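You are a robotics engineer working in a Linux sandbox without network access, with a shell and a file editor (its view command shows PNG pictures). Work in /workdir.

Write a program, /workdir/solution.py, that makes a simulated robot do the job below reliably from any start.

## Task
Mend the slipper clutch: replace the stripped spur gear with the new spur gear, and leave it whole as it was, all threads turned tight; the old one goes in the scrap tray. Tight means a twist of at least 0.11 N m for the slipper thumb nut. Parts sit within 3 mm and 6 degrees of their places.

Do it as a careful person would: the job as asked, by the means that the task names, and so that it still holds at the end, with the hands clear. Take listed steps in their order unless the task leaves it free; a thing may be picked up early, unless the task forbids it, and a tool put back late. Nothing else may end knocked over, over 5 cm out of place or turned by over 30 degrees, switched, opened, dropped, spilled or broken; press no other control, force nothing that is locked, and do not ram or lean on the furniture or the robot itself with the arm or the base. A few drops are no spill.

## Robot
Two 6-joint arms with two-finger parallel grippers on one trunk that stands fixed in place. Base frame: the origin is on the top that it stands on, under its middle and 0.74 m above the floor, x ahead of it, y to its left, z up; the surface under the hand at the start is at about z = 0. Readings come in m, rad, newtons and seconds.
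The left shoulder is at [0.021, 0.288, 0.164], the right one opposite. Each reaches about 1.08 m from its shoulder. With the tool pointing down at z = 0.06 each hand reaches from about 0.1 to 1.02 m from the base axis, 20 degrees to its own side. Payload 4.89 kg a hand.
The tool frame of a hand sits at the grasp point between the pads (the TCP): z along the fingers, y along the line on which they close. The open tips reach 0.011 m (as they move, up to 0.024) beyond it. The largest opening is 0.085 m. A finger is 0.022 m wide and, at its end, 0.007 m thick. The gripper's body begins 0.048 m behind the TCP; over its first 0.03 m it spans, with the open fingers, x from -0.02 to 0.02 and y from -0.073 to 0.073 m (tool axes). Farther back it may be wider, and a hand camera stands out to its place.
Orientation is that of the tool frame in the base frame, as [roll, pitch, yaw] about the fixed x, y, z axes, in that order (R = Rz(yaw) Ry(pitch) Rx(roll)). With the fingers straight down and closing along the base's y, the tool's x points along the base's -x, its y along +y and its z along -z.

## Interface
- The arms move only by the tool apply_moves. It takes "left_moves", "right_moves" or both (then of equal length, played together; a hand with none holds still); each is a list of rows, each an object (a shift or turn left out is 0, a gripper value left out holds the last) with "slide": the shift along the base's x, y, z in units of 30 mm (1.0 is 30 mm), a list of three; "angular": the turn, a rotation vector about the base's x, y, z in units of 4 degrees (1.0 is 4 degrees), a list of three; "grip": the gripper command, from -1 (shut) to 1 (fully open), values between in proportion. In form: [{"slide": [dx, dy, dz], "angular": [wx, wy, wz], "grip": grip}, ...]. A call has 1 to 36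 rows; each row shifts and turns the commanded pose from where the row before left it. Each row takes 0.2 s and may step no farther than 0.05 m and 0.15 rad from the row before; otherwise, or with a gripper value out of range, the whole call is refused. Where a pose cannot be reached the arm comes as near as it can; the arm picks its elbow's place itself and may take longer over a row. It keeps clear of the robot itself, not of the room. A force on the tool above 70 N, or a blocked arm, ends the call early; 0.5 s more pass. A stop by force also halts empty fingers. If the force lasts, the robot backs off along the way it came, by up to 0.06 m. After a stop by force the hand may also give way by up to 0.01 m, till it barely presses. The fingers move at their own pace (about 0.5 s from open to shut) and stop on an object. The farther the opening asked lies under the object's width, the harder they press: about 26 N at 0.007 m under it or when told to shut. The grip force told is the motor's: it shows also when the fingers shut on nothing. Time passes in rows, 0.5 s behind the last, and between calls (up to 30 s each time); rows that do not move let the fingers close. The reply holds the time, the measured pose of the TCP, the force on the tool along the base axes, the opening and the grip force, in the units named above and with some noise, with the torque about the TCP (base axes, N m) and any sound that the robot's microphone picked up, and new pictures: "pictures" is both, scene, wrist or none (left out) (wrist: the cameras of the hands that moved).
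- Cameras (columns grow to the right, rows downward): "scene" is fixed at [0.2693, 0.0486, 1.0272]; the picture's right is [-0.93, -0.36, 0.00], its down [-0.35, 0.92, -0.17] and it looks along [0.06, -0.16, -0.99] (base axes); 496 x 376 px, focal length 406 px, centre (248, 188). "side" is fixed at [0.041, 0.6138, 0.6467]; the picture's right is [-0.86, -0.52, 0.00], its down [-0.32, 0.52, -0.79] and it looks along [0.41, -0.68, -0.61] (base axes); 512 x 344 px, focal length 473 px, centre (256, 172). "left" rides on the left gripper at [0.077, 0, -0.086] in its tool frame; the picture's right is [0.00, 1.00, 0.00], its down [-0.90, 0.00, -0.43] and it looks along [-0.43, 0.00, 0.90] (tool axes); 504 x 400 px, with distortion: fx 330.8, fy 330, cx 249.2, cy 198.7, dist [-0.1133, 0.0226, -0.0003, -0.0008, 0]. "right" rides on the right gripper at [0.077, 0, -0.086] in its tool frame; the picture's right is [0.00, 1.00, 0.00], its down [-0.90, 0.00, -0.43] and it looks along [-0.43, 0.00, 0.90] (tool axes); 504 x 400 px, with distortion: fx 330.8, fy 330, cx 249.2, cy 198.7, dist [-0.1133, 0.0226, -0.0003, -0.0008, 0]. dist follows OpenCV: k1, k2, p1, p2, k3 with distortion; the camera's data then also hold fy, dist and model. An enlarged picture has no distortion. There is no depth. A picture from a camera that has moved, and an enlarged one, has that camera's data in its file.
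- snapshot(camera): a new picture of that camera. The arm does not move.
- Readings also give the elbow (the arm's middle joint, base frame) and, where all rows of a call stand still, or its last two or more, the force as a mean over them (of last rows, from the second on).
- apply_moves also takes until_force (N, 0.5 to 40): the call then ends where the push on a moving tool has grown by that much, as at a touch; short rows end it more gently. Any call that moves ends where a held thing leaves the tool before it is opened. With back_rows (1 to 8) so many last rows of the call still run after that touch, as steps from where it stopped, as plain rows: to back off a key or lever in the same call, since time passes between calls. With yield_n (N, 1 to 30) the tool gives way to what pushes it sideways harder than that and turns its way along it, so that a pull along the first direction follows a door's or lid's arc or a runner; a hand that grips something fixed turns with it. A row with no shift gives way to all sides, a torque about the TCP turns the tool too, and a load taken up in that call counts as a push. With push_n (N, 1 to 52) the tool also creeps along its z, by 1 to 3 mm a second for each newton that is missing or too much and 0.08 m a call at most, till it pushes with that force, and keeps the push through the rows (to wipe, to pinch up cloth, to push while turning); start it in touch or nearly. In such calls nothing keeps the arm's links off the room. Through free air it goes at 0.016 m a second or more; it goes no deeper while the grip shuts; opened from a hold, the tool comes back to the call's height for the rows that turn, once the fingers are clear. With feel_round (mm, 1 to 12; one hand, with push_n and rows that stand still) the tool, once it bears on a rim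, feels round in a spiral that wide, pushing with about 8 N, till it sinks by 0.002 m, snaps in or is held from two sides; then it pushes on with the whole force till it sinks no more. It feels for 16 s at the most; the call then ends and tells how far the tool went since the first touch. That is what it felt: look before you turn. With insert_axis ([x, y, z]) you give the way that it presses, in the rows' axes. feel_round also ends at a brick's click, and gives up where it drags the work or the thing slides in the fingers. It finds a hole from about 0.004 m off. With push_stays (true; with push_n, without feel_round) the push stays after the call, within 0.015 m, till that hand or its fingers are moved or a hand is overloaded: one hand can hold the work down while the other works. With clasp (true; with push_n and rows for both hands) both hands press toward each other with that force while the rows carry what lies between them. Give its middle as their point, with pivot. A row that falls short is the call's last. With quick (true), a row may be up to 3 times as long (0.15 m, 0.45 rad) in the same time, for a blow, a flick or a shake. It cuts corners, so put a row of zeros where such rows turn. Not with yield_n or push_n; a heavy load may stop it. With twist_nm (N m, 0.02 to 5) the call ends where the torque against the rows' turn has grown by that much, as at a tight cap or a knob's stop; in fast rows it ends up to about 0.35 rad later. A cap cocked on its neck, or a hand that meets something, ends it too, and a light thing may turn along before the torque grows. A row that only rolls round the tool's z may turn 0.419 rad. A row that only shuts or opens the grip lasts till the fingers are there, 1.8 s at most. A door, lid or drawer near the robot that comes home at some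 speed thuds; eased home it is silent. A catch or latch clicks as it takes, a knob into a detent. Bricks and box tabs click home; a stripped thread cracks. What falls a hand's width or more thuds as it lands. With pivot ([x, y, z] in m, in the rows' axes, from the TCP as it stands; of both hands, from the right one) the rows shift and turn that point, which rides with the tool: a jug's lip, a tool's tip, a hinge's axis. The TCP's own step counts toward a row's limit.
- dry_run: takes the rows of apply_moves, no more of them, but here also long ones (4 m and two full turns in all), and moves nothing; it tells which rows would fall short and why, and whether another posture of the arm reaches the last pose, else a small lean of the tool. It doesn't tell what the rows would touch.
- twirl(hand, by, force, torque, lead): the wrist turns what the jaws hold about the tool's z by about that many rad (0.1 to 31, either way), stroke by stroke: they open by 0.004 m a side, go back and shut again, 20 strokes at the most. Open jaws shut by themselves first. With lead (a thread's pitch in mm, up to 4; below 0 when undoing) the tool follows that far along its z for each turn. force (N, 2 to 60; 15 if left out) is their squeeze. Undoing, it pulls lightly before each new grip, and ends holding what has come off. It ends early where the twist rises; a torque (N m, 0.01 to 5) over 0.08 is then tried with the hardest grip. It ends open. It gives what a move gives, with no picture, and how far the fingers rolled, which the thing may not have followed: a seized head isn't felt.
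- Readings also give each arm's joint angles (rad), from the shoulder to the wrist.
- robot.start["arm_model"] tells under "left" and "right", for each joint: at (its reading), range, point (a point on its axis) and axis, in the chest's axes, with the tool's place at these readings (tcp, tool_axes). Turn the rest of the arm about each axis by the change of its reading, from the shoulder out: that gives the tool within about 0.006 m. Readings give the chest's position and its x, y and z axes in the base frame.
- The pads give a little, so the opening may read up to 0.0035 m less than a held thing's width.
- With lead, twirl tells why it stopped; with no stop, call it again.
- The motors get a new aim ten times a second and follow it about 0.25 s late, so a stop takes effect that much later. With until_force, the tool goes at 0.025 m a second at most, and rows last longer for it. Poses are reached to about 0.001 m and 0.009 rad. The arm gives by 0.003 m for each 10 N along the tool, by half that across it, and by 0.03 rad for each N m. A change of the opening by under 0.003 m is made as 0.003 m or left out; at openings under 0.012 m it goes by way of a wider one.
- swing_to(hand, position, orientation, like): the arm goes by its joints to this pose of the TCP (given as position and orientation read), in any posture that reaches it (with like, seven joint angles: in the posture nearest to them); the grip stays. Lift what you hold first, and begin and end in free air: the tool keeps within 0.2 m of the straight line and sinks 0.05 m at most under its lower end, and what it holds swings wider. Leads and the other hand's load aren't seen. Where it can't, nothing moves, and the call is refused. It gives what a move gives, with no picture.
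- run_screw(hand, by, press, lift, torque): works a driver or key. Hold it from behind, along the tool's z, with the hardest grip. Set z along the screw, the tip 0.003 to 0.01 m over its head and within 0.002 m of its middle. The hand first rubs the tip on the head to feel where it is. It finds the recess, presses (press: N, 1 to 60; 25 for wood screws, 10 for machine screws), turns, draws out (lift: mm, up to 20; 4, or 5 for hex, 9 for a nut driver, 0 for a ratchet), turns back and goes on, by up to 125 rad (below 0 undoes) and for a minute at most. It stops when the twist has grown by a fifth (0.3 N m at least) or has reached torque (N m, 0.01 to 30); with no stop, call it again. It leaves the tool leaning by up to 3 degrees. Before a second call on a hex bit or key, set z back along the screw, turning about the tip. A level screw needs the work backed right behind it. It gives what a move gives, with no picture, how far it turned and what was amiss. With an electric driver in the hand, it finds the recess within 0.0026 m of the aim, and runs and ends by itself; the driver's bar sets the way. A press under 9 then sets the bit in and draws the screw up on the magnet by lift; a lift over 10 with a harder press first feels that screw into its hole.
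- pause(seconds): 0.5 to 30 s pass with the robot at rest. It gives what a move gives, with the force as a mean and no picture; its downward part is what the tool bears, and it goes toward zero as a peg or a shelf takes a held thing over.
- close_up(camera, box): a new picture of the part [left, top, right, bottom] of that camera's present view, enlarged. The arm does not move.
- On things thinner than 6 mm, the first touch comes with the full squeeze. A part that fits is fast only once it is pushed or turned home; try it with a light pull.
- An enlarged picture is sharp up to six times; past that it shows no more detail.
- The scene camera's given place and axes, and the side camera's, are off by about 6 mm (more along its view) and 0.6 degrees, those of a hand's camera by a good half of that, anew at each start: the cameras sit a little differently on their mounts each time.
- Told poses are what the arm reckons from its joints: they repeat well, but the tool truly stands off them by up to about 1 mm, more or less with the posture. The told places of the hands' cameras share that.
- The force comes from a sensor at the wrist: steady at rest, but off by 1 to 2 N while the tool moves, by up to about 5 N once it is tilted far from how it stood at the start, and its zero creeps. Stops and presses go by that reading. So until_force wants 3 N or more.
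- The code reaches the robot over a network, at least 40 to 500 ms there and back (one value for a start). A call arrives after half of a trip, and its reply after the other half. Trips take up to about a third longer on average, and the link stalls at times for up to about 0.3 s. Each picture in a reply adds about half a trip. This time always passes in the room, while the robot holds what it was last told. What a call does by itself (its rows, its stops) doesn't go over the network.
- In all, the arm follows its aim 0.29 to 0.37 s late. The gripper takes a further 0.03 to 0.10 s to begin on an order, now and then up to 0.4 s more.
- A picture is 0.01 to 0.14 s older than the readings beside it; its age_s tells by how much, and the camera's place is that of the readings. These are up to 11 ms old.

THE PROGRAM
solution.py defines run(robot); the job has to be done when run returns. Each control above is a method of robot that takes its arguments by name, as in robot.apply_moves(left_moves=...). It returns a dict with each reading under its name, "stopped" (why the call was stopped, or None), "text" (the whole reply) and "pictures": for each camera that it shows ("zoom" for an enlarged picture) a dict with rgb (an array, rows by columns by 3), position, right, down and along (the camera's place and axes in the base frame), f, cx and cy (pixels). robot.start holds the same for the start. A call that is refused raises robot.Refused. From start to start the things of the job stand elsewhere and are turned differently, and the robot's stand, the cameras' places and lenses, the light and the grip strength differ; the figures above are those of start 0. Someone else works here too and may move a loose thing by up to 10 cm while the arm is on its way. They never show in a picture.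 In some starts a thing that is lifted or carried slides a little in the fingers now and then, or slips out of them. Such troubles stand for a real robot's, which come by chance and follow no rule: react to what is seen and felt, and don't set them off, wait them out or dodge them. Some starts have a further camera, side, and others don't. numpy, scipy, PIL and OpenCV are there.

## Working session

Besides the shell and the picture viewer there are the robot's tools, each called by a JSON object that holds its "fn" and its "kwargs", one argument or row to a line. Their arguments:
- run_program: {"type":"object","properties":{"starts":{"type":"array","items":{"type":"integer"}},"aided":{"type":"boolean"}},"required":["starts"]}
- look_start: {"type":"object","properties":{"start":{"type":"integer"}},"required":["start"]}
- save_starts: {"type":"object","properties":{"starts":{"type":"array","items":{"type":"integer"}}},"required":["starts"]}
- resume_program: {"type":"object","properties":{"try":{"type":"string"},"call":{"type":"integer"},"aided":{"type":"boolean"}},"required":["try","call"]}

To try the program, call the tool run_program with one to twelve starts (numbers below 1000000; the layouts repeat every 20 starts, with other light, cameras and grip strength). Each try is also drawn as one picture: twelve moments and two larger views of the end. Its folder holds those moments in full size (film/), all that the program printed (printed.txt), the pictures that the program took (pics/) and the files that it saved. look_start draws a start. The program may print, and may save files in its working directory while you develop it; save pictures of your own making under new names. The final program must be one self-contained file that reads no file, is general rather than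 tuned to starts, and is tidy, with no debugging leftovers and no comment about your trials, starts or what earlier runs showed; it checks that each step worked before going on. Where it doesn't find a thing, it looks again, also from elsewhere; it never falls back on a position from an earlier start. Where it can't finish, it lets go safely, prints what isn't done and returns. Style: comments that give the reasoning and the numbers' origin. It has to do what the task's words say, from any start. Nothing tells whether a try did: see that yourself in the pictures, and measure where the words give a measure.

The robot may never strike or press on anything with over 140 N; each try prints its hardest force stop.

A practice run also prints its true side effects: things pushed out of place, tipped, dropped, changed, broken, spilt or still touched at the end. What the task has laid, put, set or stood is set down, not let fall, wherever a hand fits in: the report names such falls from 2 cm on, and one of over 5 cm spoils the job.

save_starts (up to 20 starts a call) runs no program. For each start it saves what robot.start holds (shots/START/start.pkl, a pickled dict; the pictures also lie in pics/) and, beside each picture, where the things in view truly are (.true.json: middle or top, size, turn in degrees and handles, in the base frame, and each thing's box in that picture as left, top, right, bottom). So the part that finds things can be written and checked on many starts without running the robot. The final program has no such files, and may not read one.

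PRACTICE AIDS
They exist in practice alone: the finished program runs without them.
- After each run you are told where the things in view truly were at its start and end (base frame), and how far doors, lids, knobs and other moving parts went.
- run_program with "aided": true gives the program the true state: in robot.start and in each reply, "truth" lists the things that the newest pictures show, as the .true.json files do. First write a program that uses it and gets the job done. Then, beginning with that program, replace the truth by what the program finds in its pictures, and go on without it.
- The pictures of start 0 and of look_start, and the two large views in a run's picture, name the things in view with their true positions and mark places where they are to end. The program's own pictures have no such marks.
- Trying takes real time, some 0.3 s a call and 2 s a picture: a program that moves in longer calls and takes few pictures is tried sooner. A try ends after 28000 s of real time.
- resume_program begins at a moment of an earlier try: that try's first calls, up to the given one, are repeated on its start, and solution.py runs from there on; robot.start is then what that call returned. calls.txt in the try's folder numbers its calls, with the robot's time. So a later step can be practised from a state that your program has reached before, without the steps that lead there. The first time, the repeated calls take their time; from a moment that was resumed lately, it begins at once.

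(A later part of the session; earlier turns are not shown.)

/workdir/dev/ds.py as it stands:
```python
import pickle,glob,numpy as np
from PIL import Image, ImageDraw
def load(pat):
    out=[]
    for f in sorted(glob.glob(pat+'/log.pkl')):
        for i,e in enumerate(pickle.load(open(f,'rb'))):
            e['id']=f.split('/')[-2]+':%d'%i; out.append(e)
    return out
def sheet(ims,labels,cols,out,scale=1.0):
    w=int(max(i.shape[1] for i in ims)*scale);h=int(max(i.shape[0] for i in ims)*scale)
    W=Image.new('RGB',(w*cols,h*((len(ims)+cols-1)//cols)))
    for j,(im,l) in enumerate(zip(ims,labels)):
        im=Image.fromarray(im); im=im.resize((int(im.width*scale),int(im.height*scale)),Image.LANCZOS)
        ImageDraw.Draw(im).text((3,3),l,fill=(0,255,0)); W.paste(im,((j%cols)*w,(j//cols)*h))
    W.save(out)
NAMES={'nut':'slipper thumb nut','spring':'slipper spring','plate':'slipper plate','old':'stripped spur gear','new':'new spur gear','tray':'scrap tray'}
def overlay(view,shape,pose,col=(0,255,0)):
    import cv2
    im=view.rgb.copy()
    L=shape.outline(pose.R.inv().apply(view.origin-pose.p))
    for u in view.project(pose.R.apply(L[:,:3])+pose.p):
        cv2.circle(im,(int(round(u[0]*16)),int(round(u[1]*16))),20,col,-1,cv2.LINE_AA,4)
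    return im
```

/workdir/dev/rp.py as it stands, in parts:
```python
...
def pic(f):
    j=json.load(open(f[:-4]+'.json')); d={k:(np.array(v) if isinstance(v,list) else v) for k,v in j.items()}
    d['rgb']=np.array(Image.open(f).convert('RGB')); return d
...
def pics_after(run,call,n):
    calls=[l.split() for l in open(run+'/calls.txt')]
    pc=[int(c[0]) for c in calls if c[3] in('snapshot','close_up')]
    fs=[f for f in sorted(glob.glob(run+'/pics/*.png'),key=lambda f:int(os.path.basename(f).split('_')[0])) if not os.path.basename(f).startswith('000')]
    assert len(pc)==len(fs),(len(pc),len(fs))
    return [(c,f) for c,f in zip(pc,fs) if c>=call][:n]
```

{"fn": "run_program", "kwargs": {
  "starts": [102,169,116,109,110,111,112,113,115,117,119,120],
  "aided": true
}}

```text
start 102: the program ran to its end; ended at 2728 s after 1511 calls; force stops 0; side effects: none; picture: runs/026_start102/film.png
truly, at the start (base frame, m): new spur gear middle [0.312, 0.217, 0.02], turned -90.0 degrees; slipper plate middle [0.312, 0.082, 0.093], turned -90.0 degrees; slipper thumb nut middle [0.312, 0.082, 0.119], turned -90.0 degrees; stripped spur gear middle [0.312, 0.082, 0.085], turned -90.0 degrees; scrap tray top [0.312, -0.078, 0.013], turned -90.0 degrees; leaflet middle [0.559, 0.176, 0.133], turned -85.0 degrees; scrap tray middle [0.312, -0.078, 0.018], turned -90.0 degrees; clamped gearbox middle [0.304, 0.078, 0.065], turned -90.0 degrees
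truly, at the end (base frame, m): new spur gear middle [0.312, 0.082, 0.085], turned -90.0 degrees; slipper plate middle [0.312, 0.082, 0.093], turned -90.0 degrees; slipper spring middle [0.312, 0.082, 0.105], turned -90.0 degrees; slipper thumb nut middle [0.312, 0.082, 0.119], turned 53.0 degrees; stripped spur gear middle [0.309, -0.078, 0.016], turned 0.0 degrees; scrap tray top [0.312, -0.078, 0.013], turned -90.0 degrees; clamped gearbox middle [0.304, 0.078, 0.065], turned -90.0 degrees; leaflet middle [0.559, 0.176, 0.133], turned -85.0 degrees; repair board middle [0.312, 0.082, 0.012], turned -90.0 degrees; scrap tray middle [0.312, -0.078, 0.018], turned -90.0 degrees
MOVED plate to [ 71. 146.] clear 6 rise 0 floor 9 call 201
fitting the plate: the plate is not where it should be
MOVED spring to [-159.   81.] clear 107 rise 0 floor 0 call 275
fitting the spring: the spring is not where it should be
fitting the spring: the spring is not in any picture
fitting the spring: the spring is not in any picture
fitting the spring: the spring is not in any picture
fitting the spring: the spring is not in any picture
fitting the spring: the fingers cannot get at the spring
MOVED thumb nut to [20. 86.] clear 12 rise 0 floor 9 call 1407
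screwing on the thumb nut: the thumb nut is not where it should be
The clutch is mended.
END t=2728 calls=1511 cpu=613

start 169: the program ran to its end; ended at 1016 s after 443 calls; force stops 0; side effects: none; picture: runs/026_start169/film.png
truly, at the start (base frame, m): new spur gear middle [0.262, 0.167, 0.02], turned -90.0 degrees; slipper plate middle [0.262, 0.032, 0.093], turned -90.0 degrees; slipper thumb nut middle [0.262, 0.032, 0.119], turned -90.0 degrees; stripped spur gear middle [0.262, 0.032, 0.085], turned -90.0 degrees; scrap tray top [0.262, -0.128, 0.013], turned -90.0 degrees; leaflet middle [0.493, 0.123, 0.133], turned -93.0 degrees; scrap tray middle [0.262, -0.128, 0.018], turned -90.0 degrees; clamped gearbox middle [0.254, 0.028, 0.065], turned -90.0 degrees; repair board middle [0.262, 0.032, 0.012], turned -90.0 degrees
truly, at the end (base frame, m): new spur gear middle [0.262, 0.032, 0.085], turned -90.0 degrees; slipper plate middle [0.262, 0.033, 0.093], turned -91.0 degrees; slipper thumb nut middle [0.262, 0.033, 0.119], turned 75.0 degrees; stripped spur gear middle [0.258, -0.127, 0.016], turned 0.0 degrees; scrap tray top [0.262, -0.127, 0.013], turned -90.0 degrees; clamped gearbox middle [0.254, 0.029, 0.065], turned -90.0 degrees; leaflet middle [0.493, 0.123, 0.133], turned -93.0 degrees; repair board middle [0.262, 0.032, 0.012], turned -90.0 degrees; scrap tray middle [0.262, -0.127, 0.018], turned -90.0 degrees
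MOVED plate to [-21. 209.] clear 52 rise 0 floor 9 call 204
fitting the plate: the plate is not where it should be
MOVED spring to [40. 80.] clear 11 rise 0 floor 9 call 276
fitting the spring: the spring is not where it should be
MOVED thumb nut to [-11.  80.] clear 7 rise 0 floor 9 call 347
screwing on the thumb nut: the thumb nut is not where it should be
The clutch is mended.
END t=1016 calls=443 cpu=49

start 116: the program ran to its end; ended at 1082 s after 457 calls; force stops 0; side effects: none; picture: runs/026_start116/film.png
truly, at the start (base frame, m): new spur gear middle [0.262, 0.067, 0.02], turned -90.0 degrees; slipper plate middle [0.262, -0.068, 0.093], turned -90.0 degrees; slipper thumb nut middle [0.262, -0.068, 0.119], turned -90.0 degrees; stripped spur gear middle [0.262, -0.068, 0.085], turned -90.0 degrees; scrap tray top [0.262, -0.228, 0.013], turned -90.0 degrees; leaflet middle [0.491, -0.195, 0.133], turned -93.0 degrees; clamped gearbox middle [0.254, -0.072, 0.065], turned -90.0 degrees
truly, at the end (base frame, m): new spur gear middle [0.261, -0.068, 0.085], turned -90.0 degrees; slipper plate middle [0.261, -0.068, 0.093], turned -105.0 degrees; slipper thumb nut middle [0.262, -0.068, 0.119], turned 58.0 degrees; stripped spur gear middle [0.257, -0.227, 0.016], turned -7.0 degrees; scrap tray top [0.262, -0.228, 0.013], turned -90.0 degrees; clamped gearbox middle [0.254, -0.072, 0.065], turned -90.0 degrees; leaflet middle [0.491, -0.195, 0.133], turned -93.0 degrees; repair board middle [0.262, -0.068, 0.012], turned -90.0 degrees; scrap tray middle [0.262, -0.228, 0.018], turned -90.0 degrees
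MOVED plate to [-29. 144.] clear 6 rise 0 floor 9 call 207
fitting the plate: the plate is not where it should be
MOVED spring to [57. 48.] clear 8 rise 0 floor 9 call 276
fitting the spring: the spring is not where it should be
MOVED thumb nut to [60. 31.] clear 6 rise 2 floor 9 call 347
screwing on the thumb nut: the thumb nut is not where it should be
The clutch is mended.
END t=1082 calls=457 cpu=51

start 109: the program ran to its end; ended at 938 s after 408 calls; force stops 0; side effects: none; picture: runs/026_start109/film.png
truly, at the start (base frame, m): new spur gear middle [0.262, 0.167, 0.02], turned -90.0 degrees; slipper plate middle [0.262, 0.032, 0.093], turned -90.0 degrees; slipper spring middle [0.262, 0.032, 0.105], turned -90.0 degrees; slipper thumb nut middle [0.262, 0.032, 0.119], turned -90.0 degrees; stripped spur gear middle [0.262, 0.032, 0.085], turned -90.0 degrees; scrap tray top [0.262, -0.128, 0.013], turned -90.0 degrees; leaflet middle [0.493, 0.124, 0.133], turned -93.0 degrees; scrap tray middle [0.262, -0.128, 0.018], turned -90.0 degrees; clamped gearbox middle [0.254, 0.028, 0.065], turned -90.0 degrees; repair board middle [0.262, 0.032, 0.012], turned -90.0 degrees
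truly, at the end (base frame, m): new spur gear middle [0.262, 0.032, 0.085], turned -80.0 degrees; slipper plate middle [0.262, 0.032, 0.093], turned -90.0 degrees; slipper spring middle [0.262, 0.031, 0.105], turned -60.0 degrees; slipper thumb nut middle [0.262, 0.032, 0.119], turned 58.0 degrees; stripped spur gear middle [0.257, -0.127, 0.016], turned 0.0 degrees; scrap tray top [0.262, -0.127, 0.013], turned -90.0 degrees; clamped gearbox middle [0.254, 0.028, 0.065], turned -90.0 degrees; leaflet middle [0.493, 0.124, 0.133], turned -93.0 degrees; repair board middle [0.262, 0.032, 0.012], turned -90.0 degrees; scrap tray middle [0.262, -0.127, 0.018], turned -90.0 degrees
fitting the plate: the hand was stopped on its way
MOVED spring to [51. 69.] clear 4 rise 0 floor 9 call 227
fitting the spring: the spring is not where it should be
MOVED thumb nut to [-83.  15.] clear 13 rise 0 floor 9 call 302
screwing on the thumb nut: the thumb nut is not where it should be
The clutch is mended.
END t=938 calls=408 cpu=63

start 110: the program ran to its end; ended at 992 s after 450 calls; force stops 0; side effects: none; picture: runs/026_start110/film.png
truly, at the start (base frame, m): new spur gear middle [0.312, 0.117, 0.02], turned -90.0 degrees; slipper plate middle [0.312, -0.018, 0.093], turned -90.0 degrees; slipper spring middle [0.312, -0.018, 0.105], turned -90.0 degrees; slipper thumb nut middle [0.312, -0.018, 0.119], turned -90.0 degrees; stripped spur gear middle [0.312, -0.018, 0.085], turned -90.0 degrees; scrap tray top [0.312, -0.178, 0.013], turned -90.0 degrees; leaflet middle [0.535, 0.083, 0.133], turned -92.0 degrees; scrap tray middle [0.312, -0.178, 0.018], turned -90.0 degrees; clamped gearbox middle [0.304, -0.022, 0.065], turned -90.0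 degrees; repair board middle [0.312, -0.018, 0.012], turned -90.0 degrees
truly, at the end (base frame, m): new spur gear middle [0.311, -0.017, 0.085], turned -98.0 degrees; slipper plate middle [0.311, -0.017, 0.093], turned -91.0 degrees; slipper spring middle [0.311, -0.016, 0.105], turned -44.0 degrees; slipper thumb nut middle [0.311, -0.017, 0.119], turned 78.0 degrees; stripped spur gear middle [0.307, -0.177, 0.016], turned 0.0 degrees; scrap tray top [0.312, -0.177, 0.013], turned -90.0 degrees; clamped gearbox middle [0.303, -0.021, 0.065], turned -90.0 degrees; leaflet middle [0.535, 0.083, 0.133], turned -92.0 degrees; repair board middle [0.312, -0.018, 0.012], turned -90.0 degrees; scrap tray middle [0.312, -0.177, 0.018], turned -90.0 degrees
MOVED plate to [-19. 113.] clear 5 rise 0 floor 9 call 220
fitting the plate: the plate is not where it should be
MOVED spring to [39. 74.] clear 5 rise 3 floor 9 call 289
fitting the spring: the spring is not where it should be
MOVED thumb nut to [-84.  63.] clear 30 rise 0 floor 9 call 360
screwing on the thumb nut: the thumb nut is not where it should be
The clutch is mended.
END t=992 calls=450 cpu=62

start 111: the program ran to its end; ended at 1145 s after 526 calls; force stops 0; side effects: none; picture: runs/026_start111/film.png
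truly, at the start (base frame, m): new spur gear middle [0.312, 0.217, 0.02], turned -90.0 degrees; slipper plate middle [0.312, 0.082, 0.093], turned -90.0 degrees; slipper thumb nut middle [0.312, 0.082, 0.119], turned -90.0 degrees; stripped spur gear middle [0.312, 0.082, 0.085], turned -90.0 degrees; scrap tray top [0.312, -0.078, 0.013], turned -90.0 degrees; leaflet middle [0.581, 0.15, 0.133], turned -77.0 degrees; scrap tray middle [0.312, -0.078, 0.018], turned -90.0 degrees; clamped gearbox middle [0.304, 0.078, 0.065], turned -90.0 degrees; repair board middle [0.312, 0.082, 0.012], turned -90.0 degrees
truly, at the end (base frame, m): new spur gear middle [0.311, 0.083, 0.085], turned -90.0 degrees; slipper plate middle [0.312, 0.083, 0.093], turned -90.0 degrees; slipper thumb nut middle [0.312, 0.083, 0.119], turned 41.0 degrees; stripped spur gear middle [0.311, -0.078, 0.016], turned 0.0 degrees; scrap tray top [0.312, -0.078, 0.013], turned -90.0 degrees; clamped gearbox middle [0.304, 0.079, 0.065], turned -90.0 degrees; leaflet middle [0.581, 0.15, 0.133], turned -77.0 degrees; repair board middle [0.312, 0.082, 0.012], turned -90.0 degrees; scrap tray middle [0.312, -0.078, 0.018], turned -90.0 degrees
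fitting the plate: the hand was stopped on its way
fitting the spring: the spring is not where it should be
MOVED thumb nut to [34. 84.] clear 10 rise 0 floor 9 call 422
screwing on the thumb nut: the thumb nut is not where it should be
The clutch is mended.
END t=1144 calls=526 cpu=128

start 112: the program ran to its end; ended at 1110 s after 441 calls; force stops 0; side effects: none; picture: runs/026_start112/film.png
truly, at the start (base frame, m): new spur gear middle [0.212, 0.217, 0.02], turned -90.0 degrees; slipper plate middle [0.212, 0.082, 0.093], turned -90.0 degrees; slipper spring middle [0.212, 0.082, 0.105], turned -90.0 degrees; slipper thumb nut middle [0.212, 0.082, 0.119], turned -90.0 degrees; stripped spur gear middle [0.212, 0.082, 0.085], turned -90.0 degrees; scrap tray top [0.212, -0.078, 0.013], turned -90.0 degrees; leaflet middle [0.461, 0.152, 0.133], turned -96.0 degrees; clamped gearbox middle [0.204, 0.078, 0.065], turned -90.0 degrees; scrap tray middle [0.212, -0.078, 0.018], turned -90.0 degrees; repair board middle [0.212, 0.082, 0.012], turned -90.0 degrees
truly, at the end (base frame, m): new spur gear middle [0.212, 0.082, 0.085], turned -90.0 degrees; slipper plate middle [0.212, 0.083, 0.093], turned 89.0 degrees; slipper spring middle [0.212, 0.082, 0.105], turned -78.0 degrees; slipper thumb nut middle [0.212, 0.082, 0.119], turned 58.0 degrees; stripped spur gear middle [0.209, -0.077, 0.016], turned 0.0 degrees; scrap tray top [0.212, -0.078, 0.013], turned -90.0 degrees; clamped gearbox middle [0.204, 0.078, 0.065], turned -90.0 degrees; leaflet middle [0.461, 0.152, 0.133], turned -96.0 degrees; repair board middle [0.212, 0.082, 0.012], turned -90.0 degrees; scrap tray middle [0.212, -0.078, 0.018], turned -90.0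 degrees
MOVED plate to [  61. -138.] clear 7 rise 0 floor 9 call 204
fitting the plate: the plate is not where it should be
MOVED spring to [52. 73.] clear 7 rise 0 floor 9 call 270
fitting the spring: the spring is not where it should be
MOVED thumb nut to [ 22. 157.] clear 10 rise 0 floor 9 call 339
screwing on the thumb nut: the thumb nut is not where it should be
The clutch is mended.
END t=1110 calls=441 cpu=47

start 113: the program ran to its end; ended at 925 s after 410 calls; force stops 0; side effects: none; picture: runs/026_start113/film.png
truly, at the start (base frame, m): new spur gear middle [0.262, 0.217, 0.02], turned -90.0 degrees; slipper plate middle [0.262, 0.082, 0.093], turned -90.0 degrees; slipper thumb nut middle [0.262, 0.082, 0.119], turned -90.0 degrees; stripped spur gear middle [0.262, 0.082, 0.085], turned -90.0 degrees; scrap tray top [0.262, -0.078, 0.013], turned -90.0 degrees; leaflet middle [0.537, 0.02, 0.133], turned -99.0 degrees; clamped gearbox middle [0.254, 0.078, 0.065], turned -90.0 degrees; scrap tray middle [0.262, -0.078, 0.018], turned -90.0 degrees; repair board middle [0.262, 0.082, 0.012], turned -90.0 degrees
truly, at the end (base frame, m): new spur gear middle [0.262, 0.083, 0.085], turned -91.0 degrees; slipper plate middle [0.262, 0.083, 0.093], turned -77.0 degrees; slipper thumb nut middle [0.261, 0.083, 0.119], turned 61.0 degrees; stripped spur gear middle [0.26, -0.076, 0.016], turned 0.0 degrees; scrap tray top [0.262, -0.077, 0.013], turned -90.0 degrees; clamped gearbox middle [0.253, 0.079, 0.065], turned -91.0 degrees; repair board middle [0.262, 0.082, 0.012], turned -90.0 degrees; leaflet middle [0.537, 0.02, 0.133], turned -99.0 degrees; scrap tray middle [0.262, -0.077, 0.018], turned -90.0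 degrees
fitting the plate: the hand was stopped on its way
MOVED spring to [  92. -109.] clear 46 rise 0 floor 9 call 236
fitting the spring: the spring is not where it should be
MOVED thumb nut to [ 16. 157.] clear 7 rise 0 floor 9 call 312
screwing on the thumb nut: the thumb nut is not where it should be
The clutch is mended.
END t=925 calls=410 cpu=37

start 115: the program ran to its end; ended at 1128 s after 464 calls; force stops 0; side effects: none; picture: runs/026_start115/film.png
truly, at the start (base frame, m): new spur gear middle [0.212, 0.217, 0.02], turned -90.0 degrees; slipper plate middle [0.212, 0.082, 0.093], turned -90.0 degrees; slipper thumb nut middle [0.212, 0.082, 0.119], turned -90.0 degrees; stripped spur gear middle [0.212, 0.082, 0.085], turned -90.0 degrees; scrap tray top [0.212, -0.078, 0.013], turned -90.0 degrees; leaflet middle [0.464, 0.134, 0.133], turned -88.0 degrees; clamped gearbox middle [0.204, 0.078, 0.065], turned -90.0 degrees; scrap tray middle [0.212, -0.078, 0.018], turned -90.0 degrees; repair board middle [0.212, 0.082, 0.012], turned -90.0 degrees
truly, at the end (base frame, m): new spur gear middle [0.211, 0.082, 0.085], turned -90.0 degrees; slipper plate middle [0.212, 0.082, 0.093], turned -99.0 degrees; slipper thumb nut middle [0.211, 0.082, 0.119], turned 57.0 degrees; stripped spur gear middle [0.21, -0.078, 0.016], turned 0.0 degrees; scrap tray top [0.212, -0.078, 0.013], turned -90.0 degrees; clamped gearbox middle [0.203, 0.079, 0.065], turned -90.0 degrees; leaflet middle [0.464, 0.134, 0.133], turned -88.0 degrees; repair board middle [0.212, 0.082, 0.012], turned -90.0 degrees; scrap tray middle [0.212, -0.078, 0.018], turned -90.0 degrees
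MOVED plate to [  86. -172.] clear 32 rise 0 floor 9 call 200
fitting the plate: the plate is not where it should be
fitting the plate: the plate is not where it should be
MOVED spring to [11. 79.] clear 10 rise 0 floor 9 call 291
fitting the spring: the spring is not where it should be
MOVED thumb nut to [40. 83.] clear 9 rise 0 floor 9 call 365
screwing on the thumb nut: the thumb nut is not where it should be
The clutch is mended.
END t=1128 calls=464 cpu=43

start 117: the program ran to its end; ended at 1131 s after 461 calls; force stops 0; side effects: none; picture: runs/026_start117/film.png
truly, at the start (base frame, m): new spur gear middle [0.312, 0.167, 0.02], turned -90.0 degrees; slipper plate middle [0.312, 0.032, 0.093], turned -90.0 degrees; slipper spring middle [0.312, 0.032, 0.105], turned -90.0 degrees; slipper thumb nut middle [0.312, 0.032, 0.119], turned -90.0 degrees; stripped spur gear middle [0.312, 0.032, 0.085], turned -90.0 degrees; scrap tray top [0.312, -0.128, 0.013], turned -90.0 degrees; leaflet middle [0.536, 0.016, 0.133], turned -93.0 degrees; scrap tray middle [0.312, -0.128, 0.018], turned -90.0 degrees
truly, at the end (base frame, m): new spur gear middle [0.311, 0.033, 0.085], turned -90.0 degrees; slipper plate middle [0.311, 0.033, 0.093], turned 8.0 degrees; slipper spring middle [0.311, 0.033, 0.105], turned -45.0 degrees; slipper thumb nut middle [0.312, 0.033, 0.119], turned 76.0 degrees; stripped spur gear middle [0.309, -0.126, 0.016], turned 0.0 degrees; scrap tray top [0.312, -0.127, 0.013], turned -90.0 degrees; leaflet middle [0.536, 0.016, 0.133], turned -93.0 degrees; clamped gearbox middle [0.304, 0.029, 0.065], turned -90.0 degrees; repair board middle [0.312, 0.032, 0.012], turned -90.0 degrees; scrap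 tray middle [0.312, -0.127, 0.018], turned -90.0 degrees
MOVED plate to [ 73. 236.] clear 99 rise 8 floor 0 call 213
fitting the plate: the plate is not where it should be
fitting the plate: the plate shifted in the fingers
fitting the spring: the spring is not where it should be
MOVED thumb nut to [-20. 121.] clear 3 rise 0 floor 9 call 363
screwing on the thumb nut: the thumb nut is not where it should be
The clutch is mended.
END t=1131 calls=461 cpu=74

start 119: the program ran to its end; ended at 1071 s after 445 calls; force stops 0; side effects: none; picture: runs/026_start119/film.png
truly, at the start (base frame, m): new spur gear middle [0.212, 0.217, 0.02], turned -90.0 degrees; slipper plate middle [0.212, 0.082, 0.093], turned -90.0 degrees; slipper thumb nut middle [0.212, 0.082, 0.119], turned -90.0 degrees; stripped spur gear middle [0.212, 0.082, 0.085], turned -90.0 degrees; scrap tray top [0.212, -0.078, 0.013], turned -90.0 degrees; leaflet middle [0.48, 0.048, 0.133], turned -90.0 degrees; clamped gearbox middle [0.204, 0.078, 0.065], turned -90.0 degrees; scrap tray middle [0.212, -0.078, 0.018], turned -90.0 degrees; repair board middle [0.212, 0.082, 0.012], turned -90.0 degrees
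truly, at the end (base frame, m): new spur gear middle [0.212, 0.082, 0.085], turned -90.0 degrees; slipper plate middle [0.212, 0.082, 0.093], turned -68.0 degrees; slipper thumb nut middle [0.212, 0.082, 0.119], turned 57.0 degrees; stripped spur gear middle [0.21, -0.078, 0.016], turned 0.0 degrees; scrap tray top [0.212, -0.078, 0.013], turned -90.0 degrees; clamped gearbox middle [0.204, 0.078, 0.065], turned -90.0 degrees; leaflet middle [0.48, 0.048, 0.133], turned -90.0 degrees; repair board middle [0.212, 0.082, 0.012], turned -90.0 degrees; scrap tray middle [0.212, -0.078, 0.018], turned -90.0 degrees
MOVED plate to [ 66. -61.] clear 8 rise 0 floor 9 call 217
fitting the plate: the plate is not where it should be
MOVED spring to [52. 64.] clear 3 rise 0 floor 9 call 286
fitting the spring: the spring is not where it should be
MOVED thumb nut to [ 13. 110.] clear 7 rise 0 floor 9 call 351
screwing on the thumb nut: the thumb nut is not where it should be
The clutch is mended.
END t=1071 calls=445 cpu=34

start 120: the program ran to its end; ended at 1022 s after 468 calls; force stops 0; side effects: none; picture: runs/026_start120/film.png
truly, at the start (base frame, m): new spur gear middle [0.262, 0.117, 0.02], turned -90.0 degrees; slipper plate middle [0.262, -0.018, 0.093], turned -90.0 degrees; slipper spring middle [0.262, -0.018, 0.105], turned -90.0 degrees; slipper thumb nut middle [0.262, -0.018, 0.119], turned -90.0 degrees; stripped spur gear middle [0.262, -0.018, 0.085], turned -90.0 degrees; scrap tray top [0.262, -0.178, 0.013], turned -90.0 degrees; leaflet middle [0.517, 0.057, 0.133], turned -88.0 degrees; scrap tray middle [0.262, -0.178, 0.018], turned -90.0 degrees; clamped gearbox middle [0.254, -0.022, 0.065], turned -90.0 degrees
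truly, at the end (base frame, m): new spur gear middle [0.261, -0.017, 0.085], turned -90.0 degrees; slipper plate middle [0.261, -0.017, 0.093], turned -135.0 degrees; slipper spring middle [0.261, -0.017, 0.105], turned -46.0 degrees; slipper thumb nut middle [0.261, -0.017, 0.119], turned 44.0 degrees; stripped spur gear middle [0.259, -0.179, 0.016], turned -8.0 degrees; scrap tray top [0.262, -0.178, 0.013], turned -90.0 degrees; clamped gearbox middle [0.253, -0.021, 0.065], turned -91.0 degrees; leaflet middle [0.517, 0.057, 0.133], turned -88.0 degrees; repair board middle [0.262, -0.018, 0.012], turned -90.0 degrees; scrap tray middle [0.262, -0.178, 0.018], turned -90.0 degrees
fitting the plate: the plate slipped out of the fingers
fitting the plate: the plate slipped out of the fingers
MOVED spring to [ 59. 123.] clear 44 rise 0 floor 9 call 296
fitting the spring: the spring is not where it should be
MOVED thumb nut to [17. 78.] clear 4 rise 0 floor 9 call 366
screwing on the thumb nut: the thumb nut is not where it should be
The clutch is mended.
END t=1022 calls=468 cpu=38
```

```bash
cd /workdir/runs && grep -H SHORT 026*/out.txt | cut -c1-260 | head -40; grep -v colour 026_start102/out.txt | sed -n '/MOVED spring/,$p' | head -42| cut -c1-200; grep -v colour 026_start102/out.txt | sed -n '/MOVED spring/,/MOVED thumb/p' | tail -32| cut -c1-200
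```

```text
026_start102/out.txt:   SHORT #168 [312.4 218.7 175. ] [ -0.   -0.  -89.9] off [-0.2 -0.9  1.7] [-0.2  0.1  0. ] [ 0.2 -0.4  0.   2.3  1.9  1.6 -1.3]
026_start102/out.txt:   SHORT #170 [311.9  81.7 207.3] [  0.1   0.  -90. ] off [-0.9 -1.2  1.7] [-0.1  0.  -0.1] [ 0.6 -0.2  0.   2.1  1.9  1.6 -1. ]
026_start102/out.txt:   SHORT #172 [311.7  81.5 147.3] [  0.1   0.  -90. ] off [-0.2 -1.1  1.5] [-0.2  0.  -0.1] [ 0.6 -0.1  0.   2.2  2.1  1.6 -1. ]
026_start102/out.txt:   SHORT #196 [377.7 269.  175. ] [ -0.   -0.  -89.9] off [-0.7  0.4 -2.2] [0.  0.2 0.1] [ 0.1 -0.3  0.   2.3  2.   1.6 -1.5]
026_start102/out.txt:   SHORT #198 [383.2 227.9 175. ] [  0.2   0.  -89.9] off [-0.4  0.6 -2.1] [0.  0.  0.1] [ 0.2 -0.3  0.   2.2  2.   1.6 -1.4]
026_start102/out.txt:   SHORT #199 [383.2 227.9  34.9] [  0.2   0.  -89.9] off [-0.1  0.5 -2.2] [0.  0.  0.1] [ 0.2  0.   0.   2.5  2.5  1.6 -1.4]
026_start102/out.txt:   SHORT #201 [383.2 227.9 175. ] [  0.2   0.  -89.9] off [-0.1  0.2 -2.9] [-0.1 -0.   0.1] [ 0.2 -0.3  0.   2.2  2.   1.6 -1.4]
026_start102/out.txt:   SHORT #203 [378.6 268.5 175. ] [ -0.   -0.  -89.9] off [-0.2  0.3 -2.5] [0.  0.1 0.1] [ 0.1 -0.3  0.   2.3  2.   1.6 -1.5]
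026_start102/out.txt:   SHORT #205 [378.6 268.5 175. ] [ -0.   -0.  -89.9] off [-0.2  0.3 -2.3] [0.  0.1 0.1] [ 0.1 -0.3  0.   2.3  2.   1.6 -1.5]
026_start102/out.txt:   SHORT #270 [237.2 179.5 175. ] [ -0.   -0.  -89.7] off [-0.1 -0.9  2.2] [-0.   0.  -0.2] [ 0.5 -0.5  0.   2.4  1.9  1.6 -1.1]
026_start102/out.txt:   SHORT #272 [152.5 162.7 175. ] [ -0.   -0.  -89.7] off [ 0.3 -0.7  1.9] [-0.   0.  -0.2] [ 0.7 -0.6  0.   2.4  1.8  1.6 -0.8]
026_start102/out.txt:   SHORT #275 [152.5 162.7 175. ] [ -0.   -0.  -89.7] off [ 0.2 -0.8  2. ] [ 0.  -0.  -0.2] [ 0.7 -0.6  0.   2.4  1.8  1.6 -0.8]
026_start102/out.txt:   SHORT #277 [236.7 178.9 175. ] [ -0.   -0.  -89.7] off [ 0.5 -0.3  1.8] [ 0.2 -0.  -0.2] [ 0.5 -0.5  0.   2.4  1.9  1.6 -1.1]
026_start102/out.txt:   SHORT #279 [236.7 178.9 175. ] [ -0.   -0.  -89.7] off [ 0.4 -0.6  1.8] [ 0.1 -0.  -0.2] [ 0.5 -0.5  0.   2.4  1.9  1.6 -1.1]
026_start102/out.txt:   SHORT #314 [289.8  72.6 191.8] [ 0. -0.  0.] off [ 1.3  1.6 -0.3] [-0.2  0.  -0.1] [ 0.7 -0.2  0.   2.1  2.   1.6  0.7]
026_start102/out.txt:   SHORT #317 [289.8  72.6 191.8] [  -0.    0. -120.] off [ 0.5 -1.8  0.2] [-0.1  0.3  0.3] [ 0.7 -0.2  0.   2.1  2.   1.6 -1.4]
026_start102/out.txt:   SHORT #320 [289.8  72.6 191.8] [  -0.    0. -180.] off [-1.5 -1.5  0.4] [-0.   0.3  0. ] [ 0.7 -0.2  0.   2.1  2.   1.6 -2.5]
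026_start102/out.txt:   SHORT #322 [412.1  82.  310. ] [-0.  11.5  0.1] off [0.7 2.1 1.1] [-0.1  0.3  0.3] [0.4 0.  0.  1.6 1.4 1.5 0.4]
026_start102/out.txt:   SHORT #331 [332.2 101.2 310. ] [ 0. -0.  0.] off [0.7 2.3 1.1] [ 0.2 -0.  -0.1] [ 0.5 -0.2  0.   1.9  1.6  1.6  0.5]
026_start102/out.txt:   SHORT #332 [332.2 101.2 175. ] [ 0. -0.  0.] off [0.9 2.2 1.2] [ 0.1  0.1 -0. ] [ 0.5 -0.1  0.   2.2  2.   1.6  0.5]
026_start102/out.txt:   SHORT #335 [332.2 101.2 175. ] [  -0.    0. -120.] off [ 1.2 -1.9  0.7] [-0.1 -0.1  0.3] [ 0.5 -0.1  0.   2.2  2.   1.6 -1.6]
026_start102/out.txt:   SHORT #338 [332.2 101.2 175. ] [  -0.    0. -180.] off [-1.1 -1.9  0.9] [-0.  -0.   0.2] [ 0.5 -0.1  0.   2.2  2.   1.6 -2.6]
026_start102/out.txt:   SHORT #416 [290.4  65.1 175. ] [ 0. -0.  0.] off [-2.5  0.2 -0.5] [-0.1  0.  -0.5] [ 0.7 -0.1  0.   2.1  2.   1.6  0.7]
026_start102/out.txt:   SHORT #419 [290.4  65.1 175. ] [  -0.    0. -120.] off [ 1.3  1.9 -0.2] [ 0.1 -0.1 -0.4] [ 0.7 -0.1  0.   2.1  2.   1.6 -1.4]
026_start102/out.txt:   SHORT #422 [290.4  65.1 175. ] [  -0.    0. -180.] off [ 2.2 -0.  -0.8] [ 0.1 -0.1 -0.6] [ 0.7 -0.1  0.   2.1  2.   1.6 -2.5]
026_start102/out.txt:   SHORT #454 [293.7  64.2 177.8] [ 0. -0.  0.] off [-0.5 -1.6  1.2] [-0.  -0.1 -0.8] [ 0.7 -0.1  0.   2.1  2.   1.6  0.7]
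026_start102/out.txt:   SHORT #457 [293.7  64.2 177.8] [  -0.    0. -120.] off [-1.5  1.1  0.9] [ 0.1 -0.2 -0.7] [ 0.7 -0.1  0.   2.1  2.   1.6 -1.4]
026_start102/out.txt:   SHORT #460 [293.7  64.2 177.8] [  -0.    0. -180.] off [0.5 1.4 1. ] [ 0.1 -0.2 -0.9] [ 0.7 -0.1  0.   2.1  2.   1.6 -2.5]
026_start102/out.txt:   SHORT #464 [329.2  71.5 175. ] [ 0. -0.  0.] off [ 0.5 -2.1 -0.2] [ 0.1  0.1 -0.8] [ 0.6 -0.1  0.   2.1  2.   1.6  0.6]
026_start102/out.txt:   SHORT #467 [329.2  71.5 175. ] [  -0.    0. -120.] off [-2.2  0.6  0.2] [ 0.3 -0.  -0.7] [ 0.6 -0.1  0.   2.1  2.   1.6 -1.5]
026_start102/out.txt:   SHORT #470 [329.2  71.5 175. ] [  -0.    0. -180.] off [-0.6  2.2  0.6] [ 0.3 -0.  -1. ] [ 0.6 -0.1  0.   2.1  2.   1.6 -2.5]
026_start102/out.txt:   SHORT #525 [334.   84.3 175. ] [  -0.    0. -180.] off [0.7 1.3 1.2] [ 0.1  0.1 -0.1] [ 0.6 -0.1  0.   2.1  2.   1.6 -2.6]
026_start102/out.txt:   SHORT #555 [293.5  95.8 175. ] [ 0. -0.  0.] off [-1.6 -1.1  1.1] [-0.   0.  -0.2] [ 0.6 -0.2  0.   2.2  2.   1.6  0.6]
026_start102/out.txt:   SHORT #558 [293.5  95.8 175. ] [ -0.  -0. -60.] off [-1.8  0.8  0.7] [0.1 0.  0.1] [ 0.6 -0.2  0.   2.2  2.   1.6 -0.4]
026_start102/out.txt:   SHORT #608 [352.8 -37.7 310. ] [-0.  11.5  0.2] off [-0.7 -1.7  1.1] [-0.   0.1 -0.3] [0.7 0.2 0.  1.5 1.5 1.4 0.7]
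026_start102/out.txt:   SHORT #617 [295.4  67.9 310. ] [ 0. -0.  0.] off [ 0.4 -1.6  1.5] [-0.1  0.  -0.2] [ 0.7 -0.2  0.   1.9  1.6  1.6  0.7]
026_start102/out.txt:   SHORT #618 [295.4  67.9 175. ] [ 0. -0.  0.] off [ 0.2 -1.8  1.3] [-0.3  0.1 -0.2] [ 0.7 -0.1  0.   2.1  2.   1.6  0.7]
026_start102/out.txt:   SHORT #621 [295.4  67.9 175. ] [ 0. -0. 90.] off [1.7 0.2 0.8] [-0.1  0.1 -0.3] [ 0.7 -0.1  0.   2.1  2.   1.6  2.2]
026_start102/out.txt:   SHORT #628 [291.4  86.2 175. ] [ 0. -0.  0.] off [-0.3 -1.3  1.4] [-0.1 -0.1 -0.4] [ 0.6 -0.2  0.   2.2  2.   1.6  0.6]
026_start102/out.txt:   SHORT #632 [333.2  79.5 175. ] [ 0. -0. -0.] off [-0.2 -1.5  1.4] [-0.1  0.  -0.2] [ 0.6 -0.1  0.   2.1  2.   1.6  0.6]
MOVED spring to [-159.   81.] clear 107 rise 0 floor 0 call 275
  plan_grasp #276 t=596 spring -> [-74.9  97.6  34.3] tilt 180 yaw 90 sc 0.00 0.0280
   SHORT #277 [236.7 178.9 175. ] [ -0.   -0.  -89.7] off [ 0.5 -0.3  1.8] [ 0.2 -0.  -0.2] [ 0.5 -0.5  0.   2.4  1.9  1.6 -1.1]
   SHORT #279 [236.7 178.9 175. ] [ -0.   -0.  -89.7] off [ 0.4 -0.6  1.8] [ 0.1 -0.  -0.2] [ 0.5 -0.5  0.   2.4  1.9  1.6 -1.1]
  see #281 t=604 spring -> None
fitting the spring: the spring is not where it should be
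  identify #286 t=611 spring -> [-21.8  -8.6 121.8] tilt 53 yaw 179 sc 0.30 | err [138.8 -89.4 114.8] tilt 0
  identify #287 t=611 spring -> [-18.5  22.9  66.8] tilt 90 yaw -178 sc 0.51 | err [142.1 -57.9  59.8] tilt 0
  identify #288 t=611 spring -> [-15.8 -19.1 124. ] tilt 90 yaw -178 sc 0.46 | err [144.8 -99.8 117. ] tilt 0
  identify #289 t=611 spring -> [10.6 22.4 65.9] tilt 86 yaw 83 sc 0.32 | err [171.1 -58.3  58.9] tilt 0
  identify #290 t=611 spring -> [ 12.5 -24.7  66.9] tilt 95 yaw -80 sc 0.34 | err [ 173.1 -105.4   59.9] tilt 0
  measure #301 t=631 spring -> None
  measure #311 t=646 spring -> None
   SHORT #314 [289.8  72.6 191.8] [ 0. -0.  0.] off [ 1.3  1.6 -0.3] [-0.2  0.  -0.1] [ 0.7 -0.2  0.   2.1  2.   1.6  0.7]
   SHORT #317 [289.8  72.6 191.8] [  -0.    0. -120.] off [ 0.5 -1.8  0.2] [-0.1  0.3  0.3] [ 0.7 -0.2  0.   2.1  2.   1.6 -1.4]
   SHORT #320 [289.8  72.6 191.8] [  -0.    0. -180.] off [-1.5 -1.5  0.4] [-0.   0.3  0. ] [ 0.7 -0.2  0.   2.1  2.   1.6 -2.5]
  measure #321 t=665 spring -> None
   SHORT #322 [412.1  82.  310. ] [-0.  11.5  0.1] off [0.7 2.1 1.1] [-0.1  0.3  0.3] [0.4 0.  0.  1.6 1.4 1.5 0.4]
  identify #324 t=677 spring -> [22.1  2.7 80.9] tilt 92 yaw -179 sc 0.35 | err [182.7 -78.   73.9] tilt 0
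  identify #325 t=677 spring -> [-12.6 -25.4  65.6] tilt 97 yaw -100 sc 0.42 | err [ 148.  -106.1   58.6] tilt 0
  identify #326 t=677 spring -> [ 3.9 22.1 66.4] tilt 90 yaw 55 sc 0.35 | err [164.5 -58.6  59.4] tilt 0
  identify #327 t=677 spring -> [ 20.6  19.9 101.1] tilt 93 yaw 179 sc 0.44 | err [181.2 -60.8  94.1] tilt 0
  identify #328 t=677 spring -> [ 17.6 -17.1  75.2] tilt 92 yaw 178 sc 0.37 | err [178.1 -97.8  68.2] tilt 0
   SHORT #331 [332.2 101.2 310. ] [ 0. -0.  0.] off [0.7 2.3 1.1] [ 0.2 -0.  -0.1] [ 0.5 -0.2  0.   1.9  1.6  1.6  0.5]
   SHORT #332 [332.2 101.2 175. ] [ 0. -0.  0.] off [0.9 2.2 1.2] [ 0.1  0.1 -0. ] [ 0.5 -0.1  0.   2.2  2.   1.6  0.5]
   SHORT #335 [332.2 101.2 175. ] [  -0.    0. -120.] off [ 1.2 -1.9  0.7] [-0.1 -0.1  0.3] [ 0.5 -0.1  0.   2.2  2.   1.6 -1.6]
   SHORT #338 [332.2 101.2 175. ] [  -0.    0. -180.] off [-1.1 -1.9  0.9] [-0.  -0.   0.2] [ 0.5 -0.1  0.   2.2  2.   1.6 -2.6]
  measure #339 t=697 spring -> None
  measure #350 t=716 spring -> None
  measure #357 t=732 spring -> None
  identify #360 t=740 spring -> [-15.2 -21.1  97.3] tilt 92 yaw -178 sc 0.50 | err [ 145.4 -101.8   90.3] tilt 0
  identify #361 t=740 spring -> [-17.7  17.1  83.2] tilt 91 yaw -179 sc 0.47 | err [142.9 -63.6  76.2] tilt 0
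  identify #362 t=740 spring -> [-1.7 12.3 70.4] tilt 72 yaw -49 sc 0.38 | err [158.9 -68.4  63.4] tilt 0
  identify #363 t=740 spring -> [-20.1  -5.4  70.8] tilt 89 yaw -2 sc 0.45 | err [140.5 -86.1  63.8] tilt 0
  identify #364 t=740 spring -> [ 13.8 -22.6  97.7] tilt 82 yaw -1 sc 0.54 | err [ 174.4 -103.3   90.7] tilt 0
  measure #375 t=759 spring -> None
  measure #385 t=777 spring -> None
  measure #395 t=797 spring -> None
  identify #398 t=804 spring -> [-153.5   70.8   29.4] tilt 100 yaw -178 sc 0.57 | err [  7.1 -10.   22.4] tilt 0
  identify #399 t=804 spring -> [-21.2 -16.2 100.9] tilt 80 yaw 2 sc 0.53 | err [139.4 -96.9  93.9] tilt 0
  identify #400 t=804 spring -> [-27.3   4.8 109.7] tilt 81 yaw -0 sc 0.51 | err [133.3 -76.  102.7] tilt 0
  identify #401 t=804 spring -> [ 20.2 -24.7  71.6] tilt 70 yaw -0 sc 0.37 | err [ 180.8 -105.4   64.6] tilt 0
  measure #1308 t=2263 spring -> [-159.9   81.2    7. ] tilt 0 yaw 62 sc 0.47 | err [0.7 0.5 0. ] tilt 0
   SHORT #1311 [283.9  86.1 182.9] [ 0. -0. -0.] off [-1.7  1.6  1.7] [-0.   0.2 -0.3] [ 0.6 -0.2  0.   2.2  2.   1.6  0.6]
   SHORT #1314 [283.9  86.1 182.9] [  -0.    0. -120.] off [2.1 0.7 2. ] [ 0.1  0.1 -0.2] [ 0.6 -0.2  0.   2.2  2.   1.6 -1.5]
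   SHORT #1317 [283.9  86.1 182.9] [  -0.    0. -180.] off [ 1.5 -1.3  1.3] [ 0.2  0.1 -0.2] [ 0.6 -0.2  0.   2.2  2.   1.6 -2.5]
  measure #1318 t=2281 spring -> None
  measure #1328 t=2298 spring -> None
  identify #1331 t=2308 spring -> [-16.4 -12.3  68.1] tilt 84 yaw 33 sc 0.40 | err [144.2 -93.1  61.1] tilt 0
  identify #1332 t=2308 spring -> [19.6 -5.1 71. ] tilt 87 yaw 144 sc 0.40 | err [180.2 -85.9  64. ] tilt 0
  identify #1333 t=2308 spring -> [-20.6   3.2  65.8] tilt 84 yaw 33 sc 0.30 | err [140.  -77.6  58.8] tilt 0
  identify #1334 t=2308 spring -> [ 18.8 -14.  118.5] tilt 85 yaw -2 sc 0.52 | err [179.4 -94.7 111.5] tilt 0
  identify #1335 t=2308 spring -> [ -2.4 -10.   67.5] tilt 71 yaw 50 sc 0.38 | err [158.2 -90.7  60.5] tilt 0
   SHORT #1338 [330.4  67.3 310. ] [ 0. -0. -0.] off [-0.   1.6  1.6] [ 0.1  0.2 -0.4] [ 0.6 -0.2  0.   1.8  1.7  1.6  0.6]
   SHORT #1339 [330.4  67.3 188.5] [ 0. -0.  0.] off [0.5 1.5 1. ] [-0.1  0.2 -0.4] [ 0.6 -0.1  0.   2.1  2.   1.6  0.6]
   SHORT #1342 [330.4  67.3 188.5] [  -0.    0. -120.] off [ 1.1 -1.3  1.2] [ 0.   0.1 -0.3] [ 0.6 -0.1  0.   2.1  2.   1.6 -1.5]
   SHORT #1345 [330.4  67.3 188.5] [  -0.    0. -180.] off [-0.6 -1.4  1.4] [ 0.1  0.2 -0.3] [ 0.6 -0.1  0.   2.1  2.   1.6 -2.5]
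  measure #1346 t=2327 spring -> None
   SHORT #1349 [295.2  68.9 175. ] [ 0. -0. -0.] off [-0.6  2.2  1.4] [-0.3  0.2 -0.3] [ 0.7 -0.1  0.   2.1  2.   1.6  0.7]
  measure #1350 t=2338 spring -> None
   SHORT #1353 [331.2  76.1 175. ] [  -0.    0. -120.] off [ 2.  -0.7  1.8] [ 0.   0.2 -0.2] [ 0.6 -0.1  0.   2.1  2.   1.6 -1.5]
   SHORT #1356 [331.2  76.1 175. ] [  -0.    0. -180.] off [ 0.5 -1.9  2. ] [ 0.1  0.2 -0.3] [ 0.6 -0.1  0.   2.1  2.   1.6 -2.5]
   SHORT #1359 [331.2  76.1 175. ] [ 0. -0. 90.] off [-2.1 -0.7  1.9] [-0.2  0.3 -0.3] [ 0.6 -0.1  0.   2.1  2.   1.6  2.2]
  measure #1360 t=2353 spring -> None
  plan_grasp #1361 t=2353 spring -> [-159.9   81.2   25.3] tilt 180 yaw 90 sc 0.00 0.0280
  see #1367 t=2372 spring -> [-160.2   81.7    7. ] tilt 0 yaw 62 sc 0.67 | err [0.4 1.  0. ] tilt 0
  see #1369 t=2375 spring -> [-160.3   81.6    7. ] tilt 0 yaw 62 sc 0.66 | err [0.3 0.9 0. ] tilt 0
  see #1379 t=2394 plate -> [ 0.2  0.2 93.5] tilt 0 yaw 0 sc 0.71 | err [-0.2 -0.6 -0.5] tilt 0
  see #1381 t=2396 spring -> [  0.6  -0.8 134.6] tilt 0 yaw 62 sc 0.65 | err [-0.6  0.6 -0.4] tilt 0
  see #1387 t=2408 spring -> [  0.5   0.2 105. ] tilt 0 yaw 0 sc 0.76 | err [0.2 0.6 0. ] tilt 0
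  plan_grasp #1388 t=2408 thumb nut -> [ 69.9 111.9  35.3] tilt 180 yaw 90 sc 0.00 0.0380
  see #1393 t=2417 thumb nut -> [ 69.7 111.9  16. ] tilt 0 yaw 0 sc 0.74 | err [-0.5  0.3  0. ] tilt 0
  see #1395 t=2420 thumb nut -> [ 69.8 112.1  16. ] tilt 0 yaw 0 sc 0.88 | err [-0.5  0.5  0. ] tilt 0
MOVED thumb nut to [20. 86.] clear 12 rise 0 floor 9 call 1407
```

```bash
cd /workdir && python3 - <<'EOF'
import sys; sys.path.insert(0,'dev')
from rp import *
ims=[];labs=[]
for c,f in pics_after('runs/026_start102',281,80):
    if 'left' in f: ims.append(pic(f)['rgb']); labs.append(str(c))
sheet(ims[:6],labs,3,'dev/v.png')
EOF
```

```text
(no output)
```

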